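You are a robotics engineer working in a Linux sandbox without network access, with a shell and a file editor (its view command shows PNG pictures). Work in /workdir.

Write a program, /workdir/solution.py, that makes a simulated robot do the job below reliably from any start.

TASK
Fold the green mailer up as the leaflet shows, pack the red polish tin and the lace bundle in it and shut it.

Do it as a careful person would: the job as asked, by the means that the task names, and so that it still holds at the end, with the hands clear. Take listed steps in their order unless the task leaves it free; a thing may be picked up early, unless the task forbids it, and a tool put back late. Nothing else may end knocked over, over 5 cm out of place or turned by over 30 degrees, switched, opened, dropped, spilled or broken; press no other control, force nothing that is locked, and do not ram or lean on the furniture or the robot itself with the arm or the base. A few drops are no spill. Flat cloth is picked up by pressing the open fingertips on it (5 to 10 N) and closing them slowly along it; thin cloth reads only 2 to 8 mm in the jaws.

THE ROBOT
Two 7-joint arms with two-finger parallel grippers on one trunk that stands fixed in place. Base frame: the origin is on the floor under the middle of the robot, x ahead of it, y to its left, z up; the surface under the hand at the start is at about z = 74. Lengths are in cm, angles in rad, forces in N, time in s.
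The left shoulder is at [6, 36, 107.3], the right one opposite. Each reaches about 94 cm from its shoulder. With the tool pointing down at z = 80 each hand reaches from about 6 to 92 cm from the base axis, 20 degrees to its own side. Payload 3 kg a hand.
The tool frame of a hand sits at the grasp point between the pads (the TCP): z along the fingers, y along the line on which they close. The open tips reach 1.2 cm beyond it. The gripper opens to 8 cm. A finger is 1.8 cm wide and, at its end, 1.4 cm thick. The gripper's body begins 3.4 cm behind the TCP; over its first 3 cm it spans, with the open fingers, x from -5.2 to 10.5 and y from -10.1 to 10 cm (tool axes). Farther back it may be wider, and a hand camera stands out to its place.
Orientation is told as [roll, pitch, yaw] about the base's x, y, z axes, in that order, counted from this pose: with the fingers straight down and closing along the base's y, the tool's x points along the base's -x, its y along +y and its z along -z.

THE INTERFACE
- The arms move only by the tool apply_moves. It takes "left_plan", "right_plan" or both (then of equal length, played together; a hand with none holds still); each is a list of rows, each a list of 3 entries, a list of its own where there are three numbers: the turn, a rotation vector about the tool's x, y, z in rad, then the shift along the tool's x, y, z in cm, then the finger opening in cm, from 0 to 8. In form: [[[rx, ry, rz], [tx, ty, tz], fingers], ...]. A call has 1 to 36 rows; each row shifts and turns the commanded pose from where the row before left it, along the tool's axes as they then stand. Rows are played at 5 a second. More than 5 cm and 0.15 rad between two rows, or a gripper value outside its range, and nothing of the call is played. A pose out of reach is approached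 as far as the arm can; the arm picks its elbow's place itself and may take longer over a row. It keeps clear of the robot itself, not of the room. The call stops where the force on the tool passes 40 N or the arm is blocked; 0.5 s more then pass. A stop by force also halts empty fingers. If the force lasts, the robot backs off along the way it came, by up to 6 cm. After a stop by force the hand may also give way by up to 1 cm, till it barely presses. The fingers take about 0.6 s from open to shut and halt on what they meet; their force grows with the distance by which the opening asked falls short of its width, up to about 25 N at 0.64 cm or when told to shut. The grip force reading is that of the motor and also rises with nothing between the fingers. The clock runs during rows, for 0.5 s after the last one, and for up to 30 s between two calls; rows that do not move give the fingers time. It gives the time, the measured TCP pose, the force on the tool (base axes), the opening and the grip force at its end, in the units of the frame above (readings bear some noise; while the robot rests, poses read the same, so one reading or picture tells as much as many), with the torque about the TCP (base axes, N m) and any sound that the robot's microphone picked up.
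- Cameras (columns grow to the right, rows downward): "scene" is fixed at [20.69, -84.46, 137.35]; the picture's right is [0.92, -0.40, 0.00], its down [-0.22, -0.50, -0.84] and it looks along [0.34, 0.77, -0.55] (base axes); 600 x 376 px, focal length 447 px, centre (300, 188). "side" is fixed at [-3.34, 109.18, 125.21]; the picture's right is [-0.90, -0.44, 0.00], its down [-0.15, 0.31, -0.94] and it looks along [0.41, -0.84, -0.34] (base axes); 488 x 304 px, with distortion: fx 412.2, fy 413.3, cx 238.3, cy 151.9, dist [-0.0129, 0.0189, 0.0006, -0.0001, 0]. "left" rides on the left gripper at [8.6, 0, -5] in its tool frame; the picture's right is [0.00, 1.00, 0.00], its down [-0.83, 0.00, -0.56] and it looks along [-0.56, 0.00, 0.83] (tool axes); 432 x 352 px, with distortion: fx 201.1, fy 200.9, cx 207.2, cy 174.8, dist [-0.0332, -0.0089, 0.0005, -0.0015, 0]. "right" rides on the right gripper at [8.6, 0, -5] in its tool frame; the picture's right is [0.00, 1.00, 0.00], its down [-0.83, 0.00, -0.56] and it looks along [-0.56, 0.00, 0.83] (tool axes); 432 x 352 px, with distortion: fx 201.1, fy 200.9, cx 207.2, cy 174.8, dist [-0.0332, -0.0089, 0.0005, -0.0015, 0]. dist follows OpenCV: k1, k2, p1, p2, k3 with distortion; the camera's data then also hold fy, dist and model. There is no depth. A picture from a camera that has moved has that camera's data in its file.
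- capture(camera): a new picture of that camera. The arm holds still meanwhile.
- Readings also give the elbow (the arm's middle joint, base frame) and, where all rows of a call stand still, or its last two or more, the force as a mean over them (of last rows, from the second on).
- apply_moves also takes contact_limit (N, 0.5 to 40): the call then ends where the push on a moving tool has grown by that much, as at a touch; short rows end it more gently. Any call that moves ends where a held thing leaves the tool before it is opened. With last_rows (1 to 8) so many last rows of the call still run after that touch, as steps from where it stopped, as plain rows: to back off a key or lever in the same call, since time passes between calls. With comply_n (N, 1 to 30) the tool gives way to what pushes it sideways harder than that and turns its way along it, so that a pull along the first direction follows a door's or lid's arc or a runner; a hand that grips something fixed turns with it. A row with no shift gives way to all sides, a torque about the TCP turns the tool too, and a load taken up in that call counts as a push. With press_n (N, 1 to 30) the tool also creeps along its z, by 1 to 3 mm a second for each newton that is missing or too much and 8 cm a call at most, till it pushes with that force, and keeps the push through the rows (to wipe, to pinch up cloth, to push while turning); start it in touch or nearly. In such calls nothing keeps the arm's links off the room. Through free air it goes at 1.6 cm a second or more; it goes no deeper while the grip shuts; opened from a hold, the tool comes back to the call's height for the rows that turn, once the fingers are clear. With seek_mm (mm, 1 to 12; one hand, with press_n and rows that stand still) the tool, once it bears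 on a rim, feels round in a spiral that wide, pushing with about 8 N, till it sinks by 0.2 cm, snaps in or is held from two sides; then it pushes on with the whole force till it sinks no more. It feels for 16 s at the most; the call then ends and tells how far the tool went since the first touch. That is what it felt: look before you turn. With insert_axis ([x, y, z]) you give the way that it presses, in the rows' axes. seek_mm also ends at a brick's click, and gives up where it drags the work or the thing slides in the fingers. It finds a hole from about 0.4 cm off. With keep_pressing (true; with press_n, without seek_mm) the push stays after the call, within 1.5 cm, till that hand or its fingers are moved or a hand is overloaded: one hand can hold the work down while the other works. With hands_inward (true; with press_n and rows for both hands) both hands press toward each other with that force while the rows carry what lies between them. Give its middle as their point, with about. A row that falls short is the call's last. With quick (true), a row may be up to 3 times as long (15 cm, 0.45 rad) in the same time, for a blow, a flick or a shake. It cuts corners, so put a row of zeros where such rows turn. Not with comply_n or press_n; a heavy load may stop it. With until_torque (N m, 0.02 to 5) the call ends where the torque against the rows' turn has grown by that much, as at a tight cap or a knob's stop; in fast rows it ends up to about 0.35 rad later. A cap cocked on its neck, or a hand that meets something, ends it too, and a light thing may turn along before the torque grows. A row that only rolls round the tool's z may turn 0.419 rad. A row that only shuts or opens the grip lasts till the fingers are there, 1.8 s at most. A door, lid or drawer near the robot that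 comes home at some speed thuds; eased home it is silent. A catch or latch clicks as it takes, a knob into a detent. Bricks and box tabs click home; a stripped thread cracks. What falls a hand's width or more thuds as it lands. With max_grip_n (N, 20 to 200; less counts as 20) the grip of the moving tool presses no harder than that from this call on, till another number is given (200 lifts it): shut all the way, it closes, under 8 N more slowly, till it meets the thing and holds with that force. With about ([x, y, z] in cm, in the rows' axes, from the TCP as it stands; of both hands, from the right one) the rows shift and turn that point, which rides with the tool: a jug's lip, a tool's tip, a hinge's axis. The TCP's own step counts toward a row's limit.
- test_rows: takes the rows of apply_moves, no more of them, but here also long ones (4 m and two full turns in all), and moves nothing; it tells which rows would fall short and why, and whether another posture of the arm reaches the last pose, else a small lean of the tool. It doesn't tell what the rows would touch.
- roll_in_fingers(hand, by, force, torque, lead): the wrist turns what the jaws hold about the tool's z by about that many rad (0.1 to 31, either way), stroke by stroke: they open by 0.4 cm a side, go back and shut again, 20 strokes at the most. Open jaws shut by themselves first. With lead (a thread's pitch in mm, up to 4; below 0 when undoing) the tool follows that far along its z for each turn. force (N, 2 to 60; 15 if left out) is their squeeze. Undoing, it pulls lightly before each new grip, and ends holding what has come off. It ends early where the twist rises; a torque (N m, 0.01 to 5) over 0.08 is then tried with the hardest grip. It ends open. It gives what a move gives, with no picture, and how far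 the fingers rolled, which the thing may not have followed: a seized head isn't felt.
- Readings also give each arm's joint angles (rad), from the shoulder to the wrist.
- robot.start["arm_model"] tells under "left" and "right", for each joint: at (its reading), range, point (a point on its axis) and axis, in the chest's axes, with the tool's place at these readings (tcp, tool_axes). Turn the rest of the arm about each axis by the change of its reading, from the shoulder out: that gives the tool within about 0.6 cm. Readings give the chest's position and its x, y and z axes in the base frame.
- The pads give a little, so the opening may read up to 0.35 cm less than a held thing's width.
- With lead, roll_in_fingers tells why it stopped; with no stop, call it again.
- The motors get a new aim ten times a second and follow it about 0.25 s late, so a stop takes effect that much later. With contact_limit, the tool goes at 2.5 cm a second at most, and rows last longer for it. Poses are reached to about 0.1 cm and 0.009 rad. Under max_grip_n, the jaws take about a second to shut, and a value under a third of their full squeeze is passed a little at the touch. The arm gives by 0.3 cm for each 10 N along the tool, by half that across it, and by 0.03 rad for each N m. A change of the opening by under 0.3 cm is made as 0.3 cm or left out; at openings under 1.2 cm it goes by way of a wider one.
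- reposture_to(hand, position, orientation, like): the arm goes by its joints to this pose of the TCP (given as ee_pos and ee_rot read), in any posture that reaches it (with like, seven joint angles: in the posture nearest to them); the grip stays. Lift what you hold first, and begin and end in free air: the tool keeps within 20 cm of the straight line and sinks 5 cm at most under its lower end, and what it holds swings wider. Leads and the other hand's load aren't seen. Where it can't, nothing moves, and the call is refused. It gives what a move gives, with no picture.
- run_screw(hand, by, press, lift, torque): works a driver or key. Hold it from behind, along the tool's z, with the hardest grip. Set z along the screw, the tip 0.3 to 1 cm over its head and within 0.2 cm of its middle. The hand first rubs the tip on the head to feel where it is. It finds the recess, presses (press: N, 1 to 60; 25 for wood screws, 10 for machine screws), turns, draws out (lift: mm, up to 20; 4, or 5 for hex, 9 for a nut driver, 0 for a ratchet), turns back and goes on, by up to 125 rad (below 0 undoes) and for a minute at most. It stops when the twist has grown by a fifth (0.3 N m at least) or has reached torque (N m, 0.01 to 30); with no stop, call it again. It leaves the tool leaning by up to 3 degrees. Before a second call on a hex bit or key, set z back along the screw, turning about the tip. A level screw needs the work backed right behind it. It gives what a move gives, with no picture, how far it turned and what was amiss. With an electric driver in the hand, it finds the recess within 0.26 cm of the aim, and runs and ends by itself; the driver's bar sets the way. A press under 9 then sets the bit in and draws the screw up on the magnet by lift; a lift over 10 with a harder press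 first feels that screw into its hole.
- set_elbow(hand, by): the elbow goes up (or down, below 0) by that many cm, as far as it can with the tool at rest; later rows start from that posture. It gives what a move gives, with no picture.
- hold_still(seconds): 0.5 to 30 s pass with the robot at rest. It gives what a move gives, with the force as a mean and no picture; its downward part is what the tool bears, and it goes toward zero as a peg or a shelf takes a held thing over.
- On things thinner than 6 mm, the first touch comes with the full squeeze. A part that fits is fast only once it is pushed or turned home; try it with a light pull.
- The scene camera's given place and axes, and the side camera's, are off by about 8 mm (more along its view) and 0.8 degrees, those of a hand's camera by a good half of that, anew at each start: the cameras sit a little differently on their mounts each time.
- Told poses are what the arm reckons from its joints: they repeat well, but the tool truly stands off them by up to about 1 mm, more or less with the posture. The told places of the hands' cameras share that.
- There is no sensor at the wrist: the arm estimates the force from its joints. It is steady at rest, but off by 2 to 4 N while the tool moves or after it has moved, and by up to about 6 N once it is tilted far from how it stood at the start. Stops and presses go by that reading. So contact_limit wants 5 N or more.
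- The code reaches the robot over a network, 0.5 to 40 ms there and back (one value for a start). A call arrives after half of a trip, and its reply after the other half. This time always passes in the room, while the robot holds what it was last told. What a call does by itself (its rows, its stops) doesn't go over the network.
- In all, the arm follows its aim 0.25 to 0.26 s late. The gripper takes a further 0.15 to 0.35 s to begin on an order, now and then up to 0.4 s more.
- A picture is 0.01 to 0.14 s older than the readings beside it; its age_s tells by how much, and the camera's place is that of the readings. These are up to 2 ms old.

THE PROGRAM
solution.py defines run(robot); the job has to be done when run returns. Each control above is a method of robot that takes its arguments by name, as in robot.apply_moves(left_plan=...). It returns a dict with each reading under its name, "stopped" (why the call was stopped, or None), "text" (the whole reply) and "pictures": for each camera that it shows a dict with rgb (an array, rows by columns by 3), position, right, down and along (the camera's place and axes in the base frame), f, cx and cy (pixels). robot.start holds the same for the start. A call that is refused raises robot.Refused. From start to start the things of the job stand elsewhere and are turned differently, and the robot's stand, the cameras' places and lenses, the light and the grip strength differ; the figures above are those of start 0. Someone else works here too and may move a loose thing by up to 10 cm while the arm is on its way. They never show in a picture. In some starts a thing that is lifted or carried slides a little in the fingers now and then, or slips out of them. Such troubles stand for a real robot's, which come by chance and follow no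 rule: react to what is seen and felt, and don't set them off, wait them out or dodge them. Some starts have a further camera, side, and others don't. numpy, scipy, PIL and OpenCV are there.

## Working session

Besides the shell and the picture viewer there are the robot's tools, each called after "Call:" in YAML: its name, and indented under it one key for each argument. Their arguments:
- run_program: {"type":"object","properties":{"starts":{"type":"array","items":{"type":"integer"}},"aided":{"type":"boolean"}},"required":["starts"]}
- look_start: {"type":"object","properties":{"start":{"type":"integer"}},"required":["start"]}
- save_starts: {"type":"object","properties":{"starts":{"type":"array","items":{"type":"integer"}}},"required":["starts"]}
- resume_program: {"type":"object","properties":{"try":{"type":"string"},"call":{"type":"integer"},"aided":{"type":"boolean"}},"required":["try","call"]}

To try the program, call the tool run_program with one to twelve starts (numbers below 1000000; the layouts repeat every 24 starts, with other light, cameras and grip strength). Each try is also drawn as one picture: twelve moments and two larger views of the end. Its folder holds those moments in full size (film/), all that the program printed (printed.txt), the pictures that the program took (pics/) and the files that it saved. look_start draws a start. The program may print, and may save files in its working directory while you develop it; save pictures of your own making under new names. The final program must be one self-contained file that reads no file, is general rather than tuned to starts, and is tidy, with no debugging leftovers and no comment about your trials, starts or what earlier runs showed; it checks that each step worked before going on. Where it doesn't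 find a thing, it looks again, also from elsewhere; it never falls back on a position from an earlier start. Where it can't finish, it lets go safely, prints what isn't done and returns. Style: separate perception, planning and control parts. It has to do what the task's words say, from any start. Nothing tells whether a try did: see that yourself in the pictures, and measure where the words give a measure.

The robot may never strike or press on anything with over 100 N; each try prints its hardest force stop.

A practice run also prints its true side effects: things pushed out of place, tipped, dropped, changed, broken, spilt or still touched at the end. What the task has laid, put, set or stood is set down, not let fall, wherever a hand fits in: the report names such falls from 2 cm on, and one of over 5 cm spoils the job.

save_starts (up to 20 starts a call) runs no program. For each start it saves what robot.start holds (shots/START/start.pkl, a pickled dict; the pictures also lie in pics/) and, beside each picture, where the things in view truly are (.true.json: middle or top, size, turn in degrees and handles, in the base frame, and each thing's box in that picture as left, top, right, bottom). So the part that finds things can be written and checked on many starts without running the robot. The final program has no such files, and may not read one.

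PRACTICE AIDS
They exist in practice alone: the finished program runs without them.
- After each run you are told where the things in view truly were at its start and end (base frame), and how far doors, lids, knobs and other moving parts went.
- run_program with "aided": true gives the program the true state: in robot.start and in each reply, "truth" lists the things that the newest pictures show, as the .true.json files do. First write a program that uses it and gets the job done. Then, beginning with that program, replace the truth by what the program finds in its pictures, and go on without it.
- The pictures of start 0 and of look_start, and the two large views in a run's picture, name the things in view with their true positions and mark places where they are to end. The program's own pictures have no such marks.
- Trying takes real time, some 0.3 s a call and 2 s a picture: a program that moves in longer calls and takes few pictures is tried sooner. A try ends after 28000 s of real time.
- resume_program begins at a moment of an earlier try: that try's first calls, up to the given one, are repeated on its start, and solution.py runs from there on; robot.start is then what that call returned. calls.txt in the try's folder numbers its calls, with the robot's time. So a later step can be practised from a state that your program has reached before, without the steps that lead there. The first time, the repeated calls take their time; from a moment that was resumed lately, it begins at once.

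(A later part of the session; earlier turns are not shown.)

```bash
cd /workdir && sed -n '190,260p' runs/090_start43/detail.txt | cut -c1-250
```

```text
240 raise_back_wall:1723/<module> L(16.5,-1.4,24.6)F[1 0 0]/0.00 R*(-0.2,-21.2,8.9)F[-1  0 -3]/6.97 riw=9 rwt=2 row=2 box-0.3,-0.1,0  
241 release:1545/raise_back_wall L(16.5,-1.4,24.6)F[1 0 1]/0.00 R*(-0.2,-22.4,13.2)F[ 1  0 -2]/7.67  box-0.3,-0.1,0  
242 rise:1384/park L(16.5,-1.4,24.6)F[ 1 -1  1]/0.00  box-0.3,-0.1,0  
243 park:1392/release L(16.5,-1.4,24.6)F[0 0 0]/0.00  box-0.3,-0.1,0  
244 rise:1384/fly  box-0.3,-0.1,0  
245 fly:1413/look  box-0.3,-0.1,0  
248 park:1392/release  box-0.0,0.1,-0  
249 park:1392/release  box-0.0,0.1,-0  
250 fly:1413/look  box-0.0,0.1,-0  
253 park:1392/fly  box-0.1,-0.0,0  
254 reposture:1418/fly  box-0.1,-0.0,0  
255 fly:1413/take R*(-11.5,-8.1,15.5)F[-2  0 -2]/3.95  box-0.1,-0.0,0  
256 take:1556/hold_front R*(-11.6,-8.1,7.1)F[-2  0 -1]/3.95  box-0.1,-0.0,0  
257 take:1557/hold_front R*(-8.5,-7.1,3.6)F[-2  0 -2]/3.95  box-0.1,-0.0,0  stopped in row 5 (right hand): the force on the tool passed its limit at 40 N (the readings are from after the stop); the commanded pose is now the measured one
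258 park:1392/release R(-8.5,-7.2,3.7)F[-2  0 -2]/3.95  box-0.1,-0.0,0  
259 release:1545/let_go R*(-11.5,-8.1,7.0)F[ 0  1 -2]/4.65  box-0.1,-0.0,0  
260 rise:1384/park  box-0.1,-0.0,0  
261 park:1392/release  box-0.1,-0.0,0  
262 park:1392/release  box-0.1,-0.0,0  
263 park:1392/release  box-0.1,-0.0,0  
264 fly:1413/look  box-0.1,-0.0,0  
267 park:1392/fly  box-0.1,-0.0,0  
268 reposture:1418/fly  box-0.1,-0.0,0  
269 fly:1413/take R*(-11.5,-8.0,15.4)F[-2  1 -2]/3.95  box-0.1,-0.0,0  
270 take:1556/hold_front R*(-11.5,-8.1,7.0)F[-1  0 -2]/3.95  box-0.1,-0.0,0  
271 take:1557/hold_front R*(-8.6,-7.1,3.6)F[-2  0  0]/3.95  box-0.1,-0.0,0  stopped in row 5 (right hand): the force on the tool passed its limit at 54 N (the readings are from after the stop); the commanded pose is now the measured one
272 park:1392/release R(-8.6,-7.1,3.6)F[-3  0  0]/3.95  box-0.1,-0.0,0  
273 release:1545/let_go R*(-11.5,-8.0,7.0)F[-2  0 -3]/4.65  box-0.1,-0.0,0  
274 rise:1384/park  box-0.1,-0.0,0  
275 park:1392/release  box-0.1,-0.0,0  
276 park:1392/release  box-0.1,-0.0,0  
277 park:1392/release  box-0.1,-0.0,0  
278 fly:1413/look  box-0.1,-0.0,0  
281 park:1392/fly  box-0.1,-0.0,0  
282 reposture:1418/fly  box-0.1,-0.0,0  
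283 fly:1413/take R*(-11.7,-8.1,15.4)F[ 0  0 -1]/3.95  box-0.1,-0.0,0  
284 take:1556/hold_front R*(-11.7,-8.2,7.0)F[-2  1 -2]/3.95  box-0.1,-0.0,0  
285 take:1557/hold_front R*(-8.7,-7.2,3.6)F[-3  0 -2]/3.95  box-0.1,-0.0,0  stopped in row 5 (right hand): the force on the tool passed its limit at 75 N (the readings are from after the stop); the commanded pose is now the measured one
286 park:1392/release R(-8.7,-7.2,3.6)F[-2  0 -1]/3.95  box-0.1,-0.0,0  
287 release:1545/let_go R*(-11.6,-8.1,7.0)F[-1  0 -2]/4.65  box-0.1,-0.0,0  
288 rise:1384/park  box-0.1,-0.0,0  
289 park:1392/release  box-0.1,-0.0,0  
290 park:1392/release  box-0.1,-0.0,0  
291 park:1392/release  box-0.1,-0.0,0  
292 fly:1413/look  box-0.1,-0.0,0  
295 park:1392/fly  box-0.1,0.0,0  
296 reposture:1418/fly  box-0.1,0.0,0  
297 fly:1413/take R*(-11.6,-8.0,15.5)F[-2  0 -1]/3.95  box-0.1,0.0,0  
298 take:1556/hold_front R*(-11.5,-8.0,7.2)F[-1  1 -1]/3.95  box-0.1,0.0,0  
299 take:1557/hold_front R*(-8.5,-7.0,3.6)F[-3  0  0]/3.95  box-0.1,0.0,0  stopped in row 5 (right hand): the force on the tool passed its limit at 40 N (the readings are from after the stop); the commanded pose is now the measured one
300 park:1392/release R(-8.5,-7.0,3.6)F[-4  0 -1]/3.95  box-0.1,0.0,0  
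301 release:1545/let_go R*(-11.4,-8.0,6.9)F[-1  1 -3]/4.65  box-0.1,0.0,0  
302 rise:1384/park  box-0.1,0.0,0  
303 park:1392/release  box-0.1,0.0,0  
304 park:1392/release  box-0.1,0.0,0  
305 park:1392/release  box-0.1,0.0,0  
```

```bash
cd /workdir && grep -E '^(19[0-9]|20[0-9]|21[0-9]|22[0-9]|23[0-9]) ' runs/090_start43/detail.txt | cut -c1-200; cat src/a_base.py
```

```text
191 fly:1413/look R(-0.2,-19.0,4.2)F[1 0 0]/0.28  box-0.1,-0.1,-0  
194 park:1392/fly R(-0.2,-19.0,4.2)F[2 0 0]/0.28  box-0.1,-0.1,-0  
195 reposture:1418/fly R(-0.2,-19.0,4.2)F[2 0 0]/0.28  box-0.1,-0.1,-0  
196 fly:1413/raise_front_wall R(-0.2,-19.0,4.2)F[2 1 0]/0.28  box-0.1,-0.1,-0  
197 raise_front_wall:1676/<module> R*(3.4,-18.9,6.8)F[2 0 0]/0.28 bw=36 box1.0,-0.0,-0 tilt36 
198 raise_front_wall:1678/<module> L*(-10.0,5.4,14.8)F[-1  0 -3]/4.98 R(3.4,-19.0,6.8)F[2 0 1]/0.28  box1.0,-0.0,-0 tilt36 
199 raise_front_wall:1679/<module> L*(-6.2,5.4,10.2)F[-1  0 -3]/4.98 R(3.4,-18.9,6.8)F[2 1 1]/0.28  box1.0,-0.0,-0 tilt36 
200 pinch:1351/raise_front_wall L*(-6.2,5.4,10.2)F[-2  0 -3]/0.28 R(3.4,-18.9,6.9)F[3 1 0]/0.28 fw=13 box1.1,-0.0,-0 tilt36 
201 raise_front_wall:1685/<module> L(-6.2,5.5,10.2)F[-1  0 -2]/0.28 R*(3.6,-27.9,14.2)F[ 3  1 -1]/4.96 riw=27 rwt=6 box1.1,-0.0,-0 tilt37 
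202 raise_front_wall:1687/<module> L*(-7.8,5.4,4.0)F[-2  1  0]/0.28 R(3.6,-28.0,14.2)F[3 1 0]/4.96 fw=56 bw=33 rfe=-2 row=6 box0.2,-0.0,-0 tilt2 
203 raise_front_wall:1688/<module> L*(-7.8,5.4,4.0)F[-1 -1 -4]/0.28 R(3.6,-28.0,14.2)F[2 0 1]/4.96 fw=58 rfe=1 row=2 box0.0,-0.0,-0  
204 raise_front_wall:1692/<module> L*(-10.2,5.5,8.3)F[-1  1 -3]/3.98 R(3.6,-28.0,14.2)F[2 0 0]/4.96 fw=53 box0.0,-0.0,0  
205 rise:1384/fly R(3.6,-28.0,14.2)F[3 0 0]/4.96  box0.0,-0.0,0  
206 fly:1413/look R(3.6,-28.0,14.2)F[3 1 1]/4.96  box0.0,-0.0,0  
209 fly:1413/look R(3.5,-27.9,14.2)F[3 1 1]/4.96  box-0.1,0.0,0  
212 rise:1384/fly  box-0.2,0.0,0  
213 park:1392/fly  box-0.2,0.0,0  
214 reposture:1418/fly  box-0.2,0.0,0  
215 fly:1413/raise_back_wall  box-0.2,0.0,0  
216 raise_back_wall:1702/<module> R*(-0.2,-18.9,6.5)F[1 1 0]/6.97  box-0.1,0.0,0  
217 bear_on:1562/raise_back_wall R*(-0.2,-18.9,2.4)F[1 2 2]/6.97 riw=13 rwt=-0 row=0 bw=32 box-0.1,0.1,0  
218 bear_on:1564/raise_back_wall R*(-0.1,-18.9,1.7)F[-1 -1  2]/6.94 riw=1 rwt=-1 box-0.1,0.2,-0  
219 press:1364/bear_on R*(-0.1,-18.9,1.7)F[-5 -1 15]/6.94  box-0.1,0.2,-0  
222 park:1392/fly R(-0.1,-19.1,1.7)F[-4 -1 15]/6.94  box-0.2,0.0,-0  
223 reposture:1418/fly R(-0.1,-19.1,1.7)F[-4 -1 15]/6.94  box-0.2,0.0,-0  
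224 fly:1413/raise_back_wall R(-0.1,-19.1,1.7)F[-2 -1 15]/6.94  box-0.1,0.1,0  
225 raise_back_wall:1710/<module> L*(31.2,-1.3,8.0)F[ 0 -1 -1]/0.00 R(-0.1,-19.1,1.7)F[-1  0 15]/6.94  box-0.1,0.1,0  
226 raise_back_wall:1713/<module> L*(14.1,-1.3,20.5)F[ 1 -1  0]/0.00 R(-0.1,-19.1,1.7)F[-1  0 14]/6.94 lid=5 bw=68 box-0.1,0.1,0  
227 raise_back_wall:1713/<module> L*(-6.5,-1.3,16.1)F[1 0 0]/0.00 R(-0.1,-19.1,1.7)F[-1  0 15]/6.94 lid=8 bw=126 box-0.1,0.1,0  
228 raise_back_wall:1714/<module> L*(3.8,-1.3,4.8)F[0 1 4]/0.00 R(-0.1,-19.1,1.7)F[-1  0 15]/6.94 bw=131 lid=1 box-0.1,0.1,0  
229 raise_back_wall:1716/<module> L*(3.1,-1.3,4.6)F[6 2 7]/0.00 R(-0.1,-19.1,1.7)F[-2 -1 15]/6.94 bw=139 rbe=-4 lbe=-4 box-0.2,0.1,0  
230 raise_back_wall:1716/<module> L*(2.9,-1.3,4.5)F[ 8  1 10]/0.00 R(-0.1,-19.1,1.7)F[-1  0 14]/6.94 bw=142 rbe=-9 lbe=-9 box-0.2,0.0,0  
231 raise_back_wall:1716/<module> L*(2.5,-1.3,4.3)F[ 7  2 14]/0.00 R(-0.1,-19.1,1.7)F[-1  0 14]/6.94 bw=145 rbe=-17 lbe=-17 box-0.2,0.0,0  
232 raise_back_wall:1716/<module> L*(2.3,-1.3,4.2)F[ 9  6 19]/0.00 R(-0.1,-19.1,1.7)F[-1  0 15]/6.94 bw=148 lid=2 rbe=-24 lbe=-24 box-0.2,0.0,0  
233 raise_back_wall:1716/<module> L*(2.1,-1.3,4.0)F[ 8  5 22]/0.00 R(-0.1,-19.1,1.7)F[-2 -1 15]/6.94 bw=150 rbe=-30 lbe=-30 box-0.2,0.0,0  
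234 raise_back_wall:1716/<module> L*(2.0,-1.3,3.9)F[ 8  6 24]/0.00 R(-0.1,-19.1,1.7)F[-1 -1 14]/6.94 bw=151 rbe=-35 lbe=-35 box-0.2,0.0,0  
235 raise_back_wall:1716/<module> L*(2.0,-1.3,3.7)F[ 7  5 25]/0.00 R(-0.1,-19.1,1.7)F[-1 -1 14]/6.94 bw=153 rbe=-43 lbe=-43 box-0.2,0.0,0  
236 raise_back_wall:1716/<module> L*(1.9,-1.3,3.4)F[ 5  4 24]/0.00 R(-0.1,-19.1,1.7)F[-1 -1 14]/6.94 bw=156 rbe=-53 lbe=-53 box-0.2,0.0,0  
237 raise_back_wall:1716/<module> L*(1.7,-1.3,3.1)F[ 3  6 21]/0.00 R(-0.1,-19.1,1.7)F[-1 -1 14]/6.94 bw=160 lid=1 rbe=-67 fw=51 lbe=-67 box-0.2,0.0,0  
238 raise_back_wall:1720/<module> L*(3.8,-1.3,4.8)F[-1  0 -1]/0.00 R(-0.1,-19.1,1.7)F[-2 -1 15]/6.94 bw=132 rbe=-34 fw=50 lbe=-34 box-0.2,0.0,0  
239 raise_back_wall:1721/<module> L*(16.4,-1.4,24.7)F[ 1 -1  0]/0.00 R(-0.1,-19.1,1.7)F[-2 -1 15]/6.94 bw=92 box-0.3,0.0,1  
"""Fold a flat mailer blank into a box, pack a tin and a lace bundle in it and shut it.

Units are cm, N and degrees. The mailer's frame has its origin on the table under the middle of
the box's base, X toward the lid, Y to the left of X and Z up. A side is +1 (left) or -1 (right).

The parts: geometry, the mailer's shape, perception, planning (arms, folds, places) and control.
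"""
import itertools
import math
import re

import cv2
import numpy as np
from scipy.optimize import least_squares
from scipy.spatial.transform import Rotation

LEFT, RIGHT = "left", "right"
OTHER = {LEFT: RIGHT, RIGHT: LEFT}
SIDE_OF = {LEFT: 1, RIGHT: -1}
HAND_ON = {1: LEFT, -1: RIGHT}
TIN, LACE = "tin", "lace bundle"
WIDTH, RADIUS = {TIN: 5.4, LACE: 2.4}, {TIN: 2.7, LACE: 5.1}
OFFSET = {TIN: 0.0, LACE: 3.0}      # how far from its middle a thing is gripped for packing

TABLE = 74.0
OVERHEAD = TABLE + 27.8             # nothing on the table reaches this height
CARRIED = 3.0                       # how high the loose things are carried over the table
PARK = {LEFT: (46.0, 42.0, 110.0), RIGHT: (45.0, -38.0, 112.0)}
TOOL_DOWN = np.diag([-1.0, 1.0, -1.0])
TIP = 1.2                           # the finger tips lie this far beyond the TCP
WRIST = 16.0                        # and the wrist this far behind it
FINGER = 1.4                        # thickness of a finger at its tip
CAMERA = np.array([8.6, 0.0, -5.0])  # place of a hand's camera in tool axes
CAMERA_AXES = np.array([(0.0, -0.827, -0.562), (1.0, 0.0, 0.0), (0.0, -0.562, 0.827)])
HAND_HULL = np.array([(x, y, z) for xs, ys, zs in (
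    ((-0.9, 0.9), (-5.4, 5.4), (TIP,)), ((-2.2, 2.2), (-10.2, 0.0, 10.2), (-3.4,)),
    ((-3.2, 3.2), (-10.2, 10.2), (-10.5,)), ((-5.2, 10.5), (-1.6, 1.6), (-3.8, -7.8)),
    ((0.0,), (-9.5, 9.5), (-14.0,)), ((-5.5, 5.5), (-5.5, 5.5), (-19.0, -28.0)))
    for x in xs for y in ys for z in zs])
# fingers, their rail, camera and wrist with a margin: least and greatest x, greatest y and z in tool axes
HAND_PARTS = ((-1.6, 1.6, 6.3, TIP), (-3.7, 3.7, 10.7, -2.9), (-5.8, 11.0, 2.6, -3.1), (-6.0, 6.0, 6.0, -10.0))


class Failure(Exception):
    """A step could not be done."""


def require(condition, complaint):
    if not condition:
        raise Failure(complaint)


# =================================================================================== geometry

def sin(deg):
    return np.sin(np.radians(deg))


def cos(deg):
    return np.cos(np.radians(deg))


def wrap(deg):
    return (deg + 180.0) % 360.0 - 180.0


def bearing(vector):
    return float(np.degrees(np.arctan2(vector[1], vector[0])))


def toward(heading):
    return np.array([cos(heading), sin(heading), 0.0])


def polar(centre, radius, deg):
    return centre[0] + radius * cos(deg), centre[1] + radius * sin(deg)


def spin(axis, deg):
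    """Rotation matrix about a unit axis."""
    x, y, z = axis
    k = np.array([[0.0, -z, y], [z, 0.0, -x], [-y, x, 0.0]])
    return np.eye(3) + sin(deg) * k + (1.0 - cos(deg)) * k @ k


def yaw(deg):
    return spin((0, 0, 1), deg)


def rotvec(matrix):
    return cv2.Rodrigues(matrix)[0][:, 0]


def turned(vector):
    """The rotation matrix of a rotation vector."""
    return cv2.Rodrigues(vector)[0]


def down(camera_heading):
    """Tool pointing down, with its camera toward this heading."""
    return yaw(camera_heading - 180.0) @ TOOL_DOWN


def lean(heading, deg):
    """Rotation that tips the top of the tool toward this heading."""
    return spin(toward(heading + 90.0), deg)


def pad(rot, opening, heading):
    """Tool coordinates of the end of the pad on the finger that lies toward this heading."""
    return np.array([0.0, np.sign(rot[:, 1] @ toward(heading)) * opening / 2.0, TIP])


class Pose:
    """Where a hand is to be: TCP position, tool axes and finger opening."""

    def __init__(self, position, rot, opening):
        self.p, self.rot, self.opening = np.array(position, float), rot, float(opening)

    def shifted(self, shift):
        return Pose(self.p + shift, self.rot, self.opening)

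    def raised(self, height):
        return self.shifted((0.0, 0.0, height))

    def backed(self, distance):
        return self.shifted(-distance * self.rot[:, 2])

    def opened(self, opening):
        return Pose(self.p, self.rot, opening)

    def hull(self):
        return HAND_HULL @ self.rot.T + self.p

    def touches(self, points):
        """Whether the hand meets any of these points on its way here along its fingers."""
        x, y, z = ((points - self.p) @ self.rot).T
        return any(np.any((x0 < x) & (x < x1) & (abs(y) < y1) & (z < z1)) for x0, x1, y1, z1 in HAND_PARTS)

    def over(self, height):
        """Raised until no part of the hand is lower than this height."""
        return self.raised(max(0.0, height - self.hull()[:, 2].min()))

    def blend(self, other, share):
        turn = turned(rotvec(self.rot.T @ other.rot) * share)
        return Pose(self.p + (other.p - self.p) * share, self.rot @ turn, other.opening)

    def steps_to(self, other, step, turn):
        angle = np.degrees(np.linalg.norm(rotvec(self.rot.T @ other.rot)))
        return int(max(1, np.ceil(max(np.linalg.norm(other.p - self.p) / step, angle / turn) - 1e-6)))


def dense(start, path, step, turn):
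    """The poses from start along a path, no farther apart than step and turn."""
    poses = []
    for goal in path:
        count = start.steps_to(goal, step, turn)
        poses += [start.blend(goal, (i + 1) / count) for i in range(count)]
        start = goal
    return poses


class Frame:
    """A frame that stands on the table."""

    def __init__(self, x, y, heading):
        self.origin, self.heading, self.rot = np.array([x, y, TABLE]), float(heading), yaw(heading)

    def world(self, points):
        return np.asarray(points, float) @ self.rot.T + self.origin

    def local(self, points):
        return (np.asarray(points, float) - self.origin) @ self.rot

    def shifted(self, x, y, turn=0.0):
        return Frame(*self.world((x, y, 0.0))[:2], self.heading + turn)

    def blend(self, other, share):
        return Frame(*(self.origin + (other.origin - self.origin) * share)[:2],
                     self.heading + wrap(other.heading - self.heading) * share)

    def distance(self, other, radius=10.0):
        """About how far a point at this radius moves between the two frames."""
        turn = np.radians(wrap(other.heading - self.heading))
        return float(np.hypot(np.linalg.norm(other.origin - self.origin), radius * turn))

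    def pose(self, point, rot, opening, tool_point=(0.0, 0.0, TIP)):
        """The hand pose that puts a point of the tool on a point of this frame."""
        rot = self.rot @ rot
        return Pose(self.world(point) - rot @ np.asarray(tool_point, float), rot, opening)

    def carried(self, pose, goal):
        """A hand pose that moves along when this frame moves to the goal frame."""
        return Pose(goal.world(self.local(pose.p)), goal.rot @ self.rot.T @ pose.rot, pose.opening)

    def tilted(self, pose, heading, offset, deg):
        """A hand pose turned about a line on the table, so that what lies toward heading rises."""
        turn, pivot = lean(self.heading + heading, -deg), self.world(offset * toward(heading))
        return Pose(pivot + turn @ (pose.p - pivot), turn @ pose.rot, pose.opening)
```

```bash
cd /workdir && sed -n '/== 503/,$p' runs/090_start24/log.txt | cut -c1-220; grep -E '^(5[2-6][0-9]) ' runs/090_start24/detail.txt | cut -c1-200
```

```text
== 503 fold the right wing t879 peak9
  510 see -0.02,-0.09,-0.0 w0.00 tf-6 | llw=92 rwt=85 | (49.9,23.1,-8) 
  517 see 0.09,-0.14,0.4 w0.00  |  | (49.9,23.0,-8)  L[ 0 -5  0]/0.97
  529 see 0.06,-0.21,0.2 w0.00  | rlw=92 | (49.9,23.0,-8)  L[ 1 -3  0]/0.97
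== 529 shut the lid t942 peak9
  536 see -0.04,-0.09,0.6 w0.01  |  | (49.9,23.0,-8) 
  548 see -0.15,-0.53,-0.2 w0.05 tf+21 | tf=48 lid=50 | (50.1,22.9,-7) 
Trying to shut the lid: it did not hold.
== 548 shut the lid t977 peak18
  553 see 0.02,-0.45,0.4 w0.06 tf+20 |  | (50.1,22.9,-7) 
  565 see -0.00,-0.44,0.4 w0.05 tf+22 |  | (51.4,22.5,-7) 
Trying to shut the lid: it did not hold.
== 565 shut the lid t1004 peak20
  570 see 0.04,-0.41,0.5 w0.04 tf+20 |  | (51.4,22.5,-7) 
  581 see 0.09,-0.14,0.1 w0.10 tf+35 | lid=53 | (52.6,22.2,-7) 
Trying to shut the lid: it did not hold.
== 581 shut the lid t1032 peak17
  586 see -0.04,-0.34,0.3 w0.24 tf+31 fw-6 |  | (52.6,22.2,-7) 
  597 see -0.00,-0.41,0.2 w0.08 tf+21 fw-7 |  | (53.7,22.0,-7) 
Trying to shut the lid: it did not hold.
Not done: shut the lid
end 599 t1060 peak18
520 fly:1413/fold_wing L(-3.8,9.7,5.1)F[-1 -3  0]/0.97  box-0.1,0.1,-0  
521 fold_wing:2018/<module> L(-3.8,9.7,5.1)F[-1 -3  1]/0.97 R*(9.5,-13.6,13.0)F[ 0 -2  1]/0.00  box-0.1,0.2,-0  
522 fold_wing:2020/<module> L(-3.8,9.8,5.1)F[ 0 -2  1]/0.97 R*(5.5,-9.3,12.8)F[ 0 -4  1]/3.82 rlw=81 box0.0,0.2,0  
523 fold_wing:2021/<module> L(-3.8,9.7,5.1)F[ 1 -2  0]/0.97 R*(5.6,-6.7,12.8)F[ 1 -4  1]/0.67 rlw=172 box0.1,0.2,0  
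524 fold_wing:2022/<module> L(-3.8,9.7,5.1)F[ 0 -3 -1]/0.97 R*(5.4,-9.1,12.9)F[ 0 -2  1]/3.74 rlw=92 box-0.1,0.2,-0  
525 fold_wing:2023/<module> L(-3.8,9.7,5.1)F[ 0 -4 -1]/0.97 R*(8.0,-14.5,14.5)F[ 0 -2  0]/3.74  box-0.1,0.2,-0  
526 rise:1384/fly L(-3.8,9.7,5.2)F[ 1 -3  0]/0.97  box-0.1,0.2,-0  
527 fly:1413/look L(-3.8,9.7,5.1)F[ 1 -3  0]/0.97  box-0.1,0.2,-0  
530 park:1392/release L(-3.8,9.8,5.1)F[ 1 -4  1]/0.97  box-0.1,0.2,-0  
531 release:1545/let_go L*(-5.7,9.8,9.3)F[-1 -4  0]/2.96 lwt=87 box-0.1,0.2,-0  
532 rise:1384/park  box-0.1,0.2,-0  
533 park:1392/release  box-0.1,0.2,-0  
534 fly:1413/look  box-0.1,0.2,-0  
537 fly:1413/shut_lid  box0.0,0.1,-1  
538 shut_lid:2032/<module> L*(7.4,0.0,23.2)F[-1 -3  0]/4.68  box0.0,0.1,-1  
539 shut_lid:2035/<module> L*(1.3,0.1,16.0)F[1 0 2]/6.72 tf=84 lid=16 bw=91 box-0.0,0.1,-1  
540 shut_lid:2035/<module> L*(-2.4,0.1,8.9)F[ 2 -1  3]/6.36 tf=93 lid=68 fw=90 box0.8,0.1,0  
541 shut_lid:2036/<module> L*(-3.5,0.1,8.0)F[ 1  0 10]/8.00 lid=86 tf=51 box0.4,0.1,-0  
542 bear_down:1375/shut_lid L*(-3.5,0.1,8.0)F[-3  2 14]/7.92 tf=47 box0.4,0.0,-0  
543 bear_down:1375/shut_lid L*(-3.4,0.1,8.0)F[-5  4 16]/7.90 tf=44 box0.4,0.0,-0  
544 shut_lid:2038/<module> L*(-3.3,-0.0,8.9)F[2 0 1]/8.00 lid=78 box0.4,0.0,0  
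545 rise:1384/fly tf=48 lid=50 box0.3,0.0,-0  
546 fly:1413/look  box0.3,0.0,-0  
549 park:1392/release  box0.2,0.5,0  
550 park:1392/release  box0.2,0.5,0  
551 fly:1413/look  box0.2,0.5,0  
554 fly:1413/shut_lid  box0.0,0.4,-0  
555 shut_lid:2032/<module> L*(7.5,-0.0,23.1)F[ 1  1 -2]/4.70  box0.0,0.4,-0  
556 shut_lid:2035/<module> L*(1.3,0.0,15.8)F[ 0 -1  2]/6.70  box-0.0,0.4,-0  
557 shut_lid:2035/<module> L*(-2.4,0.1,8.8)F[-1 -1  3]/6.30 tf=53 lid=79 box1.8,0.3,-0  
558 shut_lid:2036/<module> L*(-3.5,0.1,8.0)F[-1 -2 13]/7.98 tf=49 lid=86 box1.4,0.3,-0  
559 bear_down:1375/shut_lid L*(-3.4,0.0,8.0)F[-4  2 15]/7.90 tf=46 box1.5,0.2,-0  
560 bear_down:1375/shut_lid L*(-3.4,0.0,8.0)F[-5  2 21]/7.88 tf=43 box1.5,0.2,-0  
561 shut_lid:2038/<module> L*(-3.3,0.0,8.9)F[ 0 -2  3]/7.98 tf=45 lid=80 box1.5,0.2,-0  
562 rise:1384/fly lid=52 box1.3,0.2,-0  
563 fly:1413/look  box1.3,0.2,-0  
566 park:1392/release  box0.0,0.4,-0  
567 park:1392/release  box0.0,0.4,-0  
568 fly:1413/look  box0.0,0.4,-0  
```

```bash
cd /workdir && for d in runs/089* runs/090* runs/083* runs/084* runs/087*; do n=$(grep -c 'shut_lid' $d/detail.txt 2>/dev/null); if [ "$n" -gt 0 ] 2>/dev/null; then echo "--- $d  $(grep '  site' $d/log.txt | awk '{print $NF}')"; grep 'shut_lid' $d/detail.txt | grep -v 'fly\|bear_down\|park\|repost' | head -5 | tail -4 | head -3 | cut -c1-170 | sed 's/shut_lid:[0-9]*\/<module>//'; fi; done
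```

```text
--- runs/089_start26  (50.0,17.0,-18)
553  L*(1.3,-0.1,16.0)F[2 0 3]/6.65 tf=84 lid=17 bw=91 box-0.1,0.2,-1  
554  L*(-2.4,-0.1,9.0)F[ 2 -2  4]/6.19 tf=105 lid=66 box0.1,0.2,-0  
555  L*(-3.5,-0.2,7.8)F[0 0 4]/8.00 lid=89 tf=91 box-0.4,0.2,0  
--- runs/089_start27  (50.0,17.0,-18)
567  L*(1.2,0.1,15.8)F[2 2 1]/6.68 tf=85 lid=18 bw=91 box-0.2,0.0,-1  
568  L*(-2.4,0.1,8.8)F[1 0 4]/6.26 tf=104 lid=68 box0.1,0.0,-0  
569  L*(-3.6,0.1,7.7)F[1 1 5]/7.98 lid=90 tf=89 box-0.2,-0.0,-0  
--- runs/089_start29  (50.0,11.0,-8)
593  L*(1.5,-0.0,16.0)F[ 1 -1  3]/6.62 tf=85 lid=16 bw=91 box0.1,-0.1,-0  
594  L*(-2.2,-0.0,8.9)F[ 0 -3  6]/6.28 tf=105 lid=67 box0.2,-0.0,0  
595  L*(-3.3,-0.0,7.9)F[-1 -1  5]/7.98 lid=88 tf=92 box-0.1,-0.1,0  
--- runs/089_start30  (50.0,11.0,-3)
546  L*(1.4,-0.1,16.0)F[ 0 -1  3]/6.71 tf=86 lid=16 bw=91 box-0.1,0.1,-0  
547  L*(-2.2,-0.1,9.0)F[-1  0  6]/6.33 tf=106 lid=66 box0.2,0.1,-0  
548  L*(-3.3,-0.1,7.8)F[-1 -1  6]/8.00 lid=89 tf=90 box-0.2,0.1,0  
--- runs/089_start32  (53.0,29.0,-3)
563  L*(1.3,-0.1,16.0)F[0 1 1]/6.72 tf=85 lid=15 box-0.3,-0.2,1  
564  L*(-2.4,-0.1,9.0)F[0 2 3]/5.46 lid=64 tf=123 box-0.6,-0.3,0  
565  L*(-3.5,-0.1,7.8)F[-1  2  2]/7.97 lid=88 tf=92 box-0.7,-0.3,0  
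--- runs/089_start34  (50.0,20.0,-13)
568  L*(1.4,0.1,16.1)F[1 0 3]/6.67 tf=85 lid=15 bw=91 box-0.0,-0.0,0  
569  L*(-2.2,0.0,9.0)F[-2 -2  3]/6.24 tf=110 lid=64 box-0.0,-0.1,-0  
570  L*(-3.3,0.1,7.9)F[-4  0  3]/7.96 lid=88 tf=92 box-0.4,-0.1,-0  
--- runs/089_start36  (53.0,17.0,-3)
617  L*(1.4,0.1,16.0)F[-1  1  4]/6.73 tf=84 lid=16 bw=91 box0.0,-0.1,-0  
618  L*(-2.2,0.0,9.0)F[ 0 -2  7]/6.30 tf=104 lid=66 box0.3,-0.1,0  
619  L*(-3.4,0.0,7.9)F[-2  0  4]/7.99 lid=88 tf=91 box-0.2,0.0,0  
--- runs/089_start4  (56.0,8.0,2)
555  L*(1.5,0.0,16.2)F[ 2 -2  3]/6.62 tf=83 lid=16 bw=91 box0.1,0.1,-1  
556  L*(-2.2,-0.1,9.1)F[ 2 -2  7]/6.41 tf=105 lid=65 box0.3,0.0,0  
557  L*(-3.4,-0.1,8.0)F[0 0 4]/7.94 lid=86 tf=93 box-0.3,0.1,0  
--- runs/089_start40  (53.0,29.0,-3)
562  L*(1.4,0.1,16.0)F[0 1 1]/6.70 tf=86 lid=15 bw=91 box0.2,0.0,-1  
563  L*(-2.2,0.0,9.0)F[1 3 6]/6.32 lid=62 tf=114 box-0.3,-0.1,-0  
564  L*(-3.4,0.1,7.9)F[-2  0  4]/7.94 lid=88 tf=92 box-0.7,-0.1,-0  
--- runs/089_start45  (53.0,29.0,-3)
625  L*(1.4,0.1,16.1)F[2 1 2]/6.64 tf=85 lid=16 bw=91 box-0.0,0.1,-1  
626  L*(-2.3,0.0,9.0)F[0 3 4]/6.26 tf=104 lid=66 box0.3,0.1,-0  
627  L*(-3.4,0.1,7.9)F[-2  1  6]/7.97 lid=88 tf=92 box-0.0,0.1,-0  
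--- runs/090_start24  (50.0,23.0,-8)
539  L*(1.3,0.1,16.0)F[1 0 2]/6.72 tf=84 lid=16 bw=91 box-0.0,0.1,-1  
540  L*(-2.4,0.1,8.9)F[ 2 -1  3]/6.36 tf=93 lid=68 fw=90 box0.8,0.1,0  
541  L*(-3.5,0.1,8.0)F[ 1  0 10]/8.00 lid=86 tf=51 box0.4,0.1,-0  
--- runs/090_start33  (50.0,11.0,-8)
561  L*(1.4,0.1,16.0)F[2 1 1]/6.71 tf=86 lid=15 bw=91 box0.1,0.2,-0  
562  L*(-2.2,0.2,8.9)F[0 0 4]/6.29 tf=104 lid=67 box0.5,0.2,0  
563  L*(-3.4,0.1,7.8)F[0 2 3]/7.99 lid=89 tf=91 box0.1,0.3,-0  
--- runs/090_start39  (53.0,8.0,-3)
665  L*(1.4,-0.1,16.1)F[1 2 1]/6.70 tf=85 lid=15 box-0.0,-0.1,-1  
666  L*(-2.2,-0.1,9.1)F[1 3 6]/6.31 tf=104 lid=66 box0.6,-0.1,-0  
667  L*(-3.4,-0.1,7.9)F[0 1 2]/7.99 lid=87 tf=92 box0.3,-0.1,0  
--- runs/090_start41  (50.0,14.0,-13)
672  L*(1.4,0.1,15.9)F[0 2 3]/6.64 tf=87 lid=16 bw=91 box-0.1,0.3,-0  
673  L*(-2.3,0.0,8.9)F[-1  2  6]/6.36 tf=105 lid=67 box0.1,0.3,0  
674  L*(-3.4,0.0,7.8)F[-2  2  6]/7.97 lid=90 tf=90 box-0.3,0.3,0  
--- runs/090_start42  (53.0,11.0,7)
561  L*(1.4,-0.0,16.0)F[ 1 -1  3]/6.72 tf=86 lid=15 bw=91 box-0.0,0.1,-0  
562  L*(-2.2,-0.0,9.0)F[ 0 -3  5]/6.27 tf=105 lid=66 box0.4,0.1,0  
563  L*(-3.5,-0.1,7.9)F[-3  1  5]/8.01 lid=87 tf=92 box-0.2,0.2,-0  
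--- runs/090_start44  (53.0,8.0,7)
650  L*(1.5,0.1,15.9)F[1 0 0]/6.62 tf=87 lid=16 bw=91 box-0.3,-0.0,-1  
651  L*(-2.2,0.1,8.9)F[1 0 3]/6.21 tf=107 lid=67 box0.2,0.0,-0  
652  L*(-3.4,0.0,7.8)F[-1  0  4]/8.00 lid=89 tf=90 box-0.3,0.0,-0  
--- runs/090_start46  (50.0,2.0,-8)
579  L*(1.4,0.1,15.8)F[1 2 3]/6.69 tf=87 lid=15 bw=91 box0.1,0.1,-0  
580  L*(-2.3,0.2,8.8)F[0 1 9]/6.33 lid=64 tf=114 box-0.5,0.2,-0  
581  L*(-3.4,0.2,7.7)F[0 1 6]/7.95 lid=90 tf=90 box-0.8,0.2,0  
--- runs/090_start47  (53.0,17.0,-3)
562  L*(1.3,-0.1,16.1)F[-1  0  3]/6.70 tf=85 lid=14 bw=91 box0.0,-0.0,-0  
563  L*(-2.3,-0.2,9.1)F[-2  2  6]/6.28 lid=62 tf=113 box-0.4,-0.1,-1  
564  L*(-3.5,-0.1,7.9)F[-3  1  5]/7.94 lid=87 tf=92 box-0.8,-0.1,-1  
--- runs/090_start49  (47.0,-4.0,-13)
604  L*(1.3,0.1,15.9)F[1 0 3]/6.72 tf=86 lid=15 bw=91 box-0.1,0.1,-0  
605  L*(-2.3,0.1,8.9)F[-2  0  6]/6.10 tf=107 lid=67 box0.1,0.1,0  
606  L*(-3.5,0.1,7.8)F[0 1 8]/7.99 lid=89 tf=91 box-0.3,0.1,0  
--- runs/090_start59  (50.0,8.0,-3)
578  L*(1.5,0.1,16.0)F[0 0 2]/6.73 tf=85 lid=15 bw=91 box0.1,0.1,-0  
579  L*(-2.0,0.1,9.0)F[0 1 5]/6.32 tf=104 lid=67 box0.7,0.2,0  
580  L*(-3.3,0.0,7.9)F[-1  1  3]/7.99 lid=88 tf=91 box0.3,0.2,-0  
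--- runs/090_start62  (53.0,17.0,-3)
646  L*(1.5,0.0,16.1)F[1 1 0]/6.68 tf=86 lid=16 bw=91 box-0.1,-0.0,-1  
647  L*(-2.2,-0.1,9.0)F[-1  0  3]/6.28 lid=64 tf=112 box-0.2,-0.1,0  
648  L*(-3.3,-0.0,7.9)F[ 0 -2  2]/8.00 lid=88 tf=91 box-0.4,-0.1,-0  
--- runs/084_start13  (50.0,11.0,-8)
559  L*(1.5,0.0,15.9)F[3 0 1]/6.66 tf=85 lid=17 bw=91 box0.1,0.0,0  
560  L*(-1.7,0.1,9.8)F[0 0 1]/6.05 tf=105 lid=60 box0.7,0.0,0  stopped in row 17 (left hand): the held thing left the tool; the commanded pose is no
561  L*(-2.2,-0.0,9.0)F[ 1 -1  1]/6.34 tf=104 lid=67 box0.7,-0.1,0  
--- runs/087_start7  (50.0,11.0,-3)
626  L*(1.4,0.2,15.9)F[ 0 -1  1]/6.68 tf=84 lid=17 bw=91 box0.1,-0.0,-0  
627  L*(-2.2,0.2,8.9)F[ 1 -2  2]/6.29 tf=103 lid=69 box0.7,0.1,0  
628  L*(-3.4,0.2,7.8)F[-2  1  0]/7.96 lid=89 tf=91 box0.3,0.1,-0  
```

```bash
cd /workdir && cat dev/pic.py; ls runs/090_start24 runs/090_start24/film; cat src/g_hands.py
```

```text
# pic.py RUN call... -> tmp/a.png
exec(open('/workdir/dev/off.py').read())
d=rundir(sys.argv[1]); M=picmap(d); ims=[]
for a in sys.argv[2:]:
    f=M[min(M,key=lambda n:abs(n-int(a)))] if a[0]!='f' else sorted(glob.glob(d+'/film/*.png'))[int(a[1:])]
    im=cv2.resize(cv2.imread(f),(490,400) if a[0]!='f' else (490,400)); im=(255*(im/255.)**.7).astype(np.uint8); cv2.putText(im,a+' '+f.split('_')[-1][:-4],(3,14),0,.5,(0,255,255)); ims.append(im)
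sheet(ims,min(3,len(ims)))
runs/090_start24:
calls.txt
detail.txt
film
film.png
log.txt
pics
printed.txt
rec.pkl
solution.py
state_0.pkl
state_149.pkl
state_169.pkl
state_209.pkl
state_250.pkl
state_305.pkl
state_348.pkl
state_382.pkl
state_423.pkl
state_462.pkl
state_488.pkl
state_50.pkl
state_503.pkl
state_529.pkl
state_548.pkl
state_565.pkl
state_581.pkl

runs/090_start24/film:
00_0s.png
01_37s.png
02_62s.png
03_129s.png
04_183s.png
05_259s.png
06_326s.png
07_457s.png
08_632s.png
09_824s.png
10_916s.png
11_1061s.png
# ============================================================================= control: hands

class Hands:
    """Moves the two hands through poses in the base frame."""

    STIFFNESS = 28.0    # N for each cm that a hand is sent into what it touches

    def __init__(self, robot):
        self.robot, self.state = robot, robot.start
        self.arm = {hand: Kinematics(robot.start, hand) for hand in OTHER}
        self.aim = {hand: self.measured(hand) for hand in OTHER}
        self.rest_force = {hand: np.zeros(3) for hand in OTHER}
        self.bearing = {hand: 0.0 for hand in OTHER}
        self.clicked = False

    def measured(self, hand):
        rot = Rotation.from_euler("xyz", self.state[hand + "_ee_rot"]).as_matrix() @ TOOL_DOWN
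        return Pose(self.state[hand + "_ee_pos"], rot, np.clip(self.opening(hand), 0.0, 8.0))

    def opening(self, hand):
        return self.state[hand + "_opening"]

    def joints(self, hand):
        return np.array(self.state[hand + "_joint angles"])

    def force(self, hand):
        return np.array(self.state[hand + "_ft_force"]) - self.rest_force[hand]

    def tare(self, hand):
        self.rest_force[hand] = np.array(self.state[hand + "_ft_force"])

    def row(self, hand, pose):
        here, self.aim[hand] = self.aim[hand], pose
        return [rotvec(here.rot.T @ pose.rot).tolist(), (here.rot.T @ (pose.p - here.p)).tolist(), pose.opening]

    def play(self, hand, path, step=3.0, turn=7.0, despite_loss=True, **options):
        """Plays a pose or a list of poses. Tells why it stopped early, if it did."""
        poses, other, jolts = dense(self.aim[hand], path if isinstance(path, list) else [path], step, turn), OTHER[hand], 0
        while poses:
            size = int(np.ceil(len(poses) / np.ceil(len(poses) / 36)))
            rows = [self.row(hand, pose) for pose in poses[:size]]
            self.state = self.robot.apply_moves(**{hand + "_plan": rows}, **options)
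            self.clicked |= "click" in self.state["text"]
            why = self.state["stopped"] or next((key for key in self.state if "out of reach" in key), None)
            if why:
                size = min(size, int(re.search(r"row (\d+)|$", why).group(1) or size))
                self.aim[hand] = self.measured(hand).opened(poses[size - 1].opening)
                if f"({other} hand)" in why:            # the work has slipped under the hand that holds it down
                    self.aim[other], jolts = self.measured(other).opened(self.aim[other].opening), jolts + 1
                    if jolts > 2 or not self.bearing[other]:
                        return why
                    self.press(other, 0.7 * self.bearing[other])
                elif not (despite_loss and "held thing left" in why):      # a panel may well spring off the pads
                    return why
                poses = poses[:size] + dense(self.aim[hand], poses[size - 1:], step, turn)
            poses = poses[size:]
        return None

    def move(self, hand, path, step=3.0, turn=7.0, **options):
        """Like play, but a stop is a failure."""
        why = self.play(hand, path, step, turn, **options)
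        require(not why, f"the {hand} hand was stopped: {why}")

    def set_fingers(self, hand, opening, **options):
        self.move(hand, [self.aim[hand].opened(opening)] * 4, **options)

    def pinch(self, hand, pose, what):
        """Shuts the fingers at this pose and checks that they hold card."""
        self.move(hand, [pose.opened(1.5)] * 3 + [pose] * 4, 1.0)
        self.check_hold(hand, what)

    def check_hold(self, hand, what):
        require(0.15 < self.opening(hand) < 1.25, f"the {hand} hand does not hold the {what}")

    def press(self, hand, newtons, travel=1.2):
        """Sends the hand down (or up) until it bears on the work with this force."""
        floor, self.bearing[hand] = self.aim[hand].p[2] - travel, newtons
        for _ in range(8):
            missing, room = newtons - self.force(hand)[2], self.aim[hand].p[2] - floor
            if abs(missing) < 2.5 or room < 0.05:
                break
            self.move(hand, self.aim[hand].raised(-min(room, np.clip(missing / self.STIFFNESS, -0.6, 0.6))), 0.15)

    def bear_down(self, hand, pose, newtons, until_click=False):
        """Presses straight down from a pose, steering against the arm's sideways give."""
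        outward = toward(bearing(pose.p - self.arm[hand].shoulder))
        for _ in range(14):
            force, here, aim = self.force(hand)[2], self.measured(hand), self.aim[hand]
            if force > newtons - 2.0 or (until_click and self.clicked):
                break
            sink = min(0.18, (newtons - force) / self.STIFFNESS + 0.03)
            shift = (pose.p - here.p) * (1, 1, 0) - (0, 0, sink) - 0.35 * sink * (force > 3.0) * outward
            if self.play(hand, Pose(aim.p + shift, pose.rot @ here.rot.T @ aim.rot, aim.opening), 0.15):
                break

    def rise(self, hand):
        """Up until the whole hand is overhead, as far as the arm reaches."""
        self.bearing[hand] = 0.0
        for _ in range(3):
            if self.aim[hand].hull()[:, 2].min() > OVERHEAD - 0.3:
                break
            why = self.play(hand, self.arm[hand].way_up(self.aim[hand]), 4.5)
            if not why or self.aim[hand].hull()[:, 2].min() > TABLE + 20.0:
                break
            self.play(hand, self.arm[hand].eased(self.aim[hand]))

    def park(self, hand):
        """Takes a hand up and out to its own side."""
        self.rise(hand)
        self.play(hand, self.arm[hand].parked(self.aim[hand]), 4.5)

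    def fly(self, hand, path, further=None, afresh=False):
        """Goes overhead to over the start of a path, in a posture that suits it and, if possible, a further path.

        The arm keeps its posture if that will do, unless it is to take the best one afresh.
        """
        arm = self.arm[hand]
        if further and arm.posture_for(path + further)[0] > 0.0:
            path = path + further
        descent = arm.way_up(path[0])[::-1]
        self.rise(hand)
        way = [pose.over(OVERHEAD) for pose in dense(self.aim[hand], descent[:1], 8.0, 20.0)]
        direct, _ = arm.follow(self.joints(hand), way + dense(descent[0], descent + path, 8.0, 20.0))
        if direct < 0.45 or afresh:
            score, posture = arm.posture_for(path)
            require(max(score, direct) >= 0.0, f"the {hand} hand cannot reach its work")
            if score > (0.0 if afresh else direct + 0.1) or direct < 0.0:
                self.park(hand)
                self.reposture(hand, arm.parked(path[0]), posture)
                way = []
        self.move(hand, way + descent, 4.5, 8.0)

    def reposture(self, hand, pose, posture):
        angles = Rotation.from_matrix(pose.rot @ TOOL_DOWN.T).as_euler("xyz")
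        try:
            self.state = self.robot.reposture_to(hand=hand, position=pose.p.tolist(),
                                                 orientation=angles.tolist(), like=posture.tolist())
        except self.robot.Refused as refusal:
            raise Failure(f"the {hand} arm cannot change its posture: {refusal}") from None
        self.aim[hand] = self.measured(hand).opened(self.aim[hand].opening)
```

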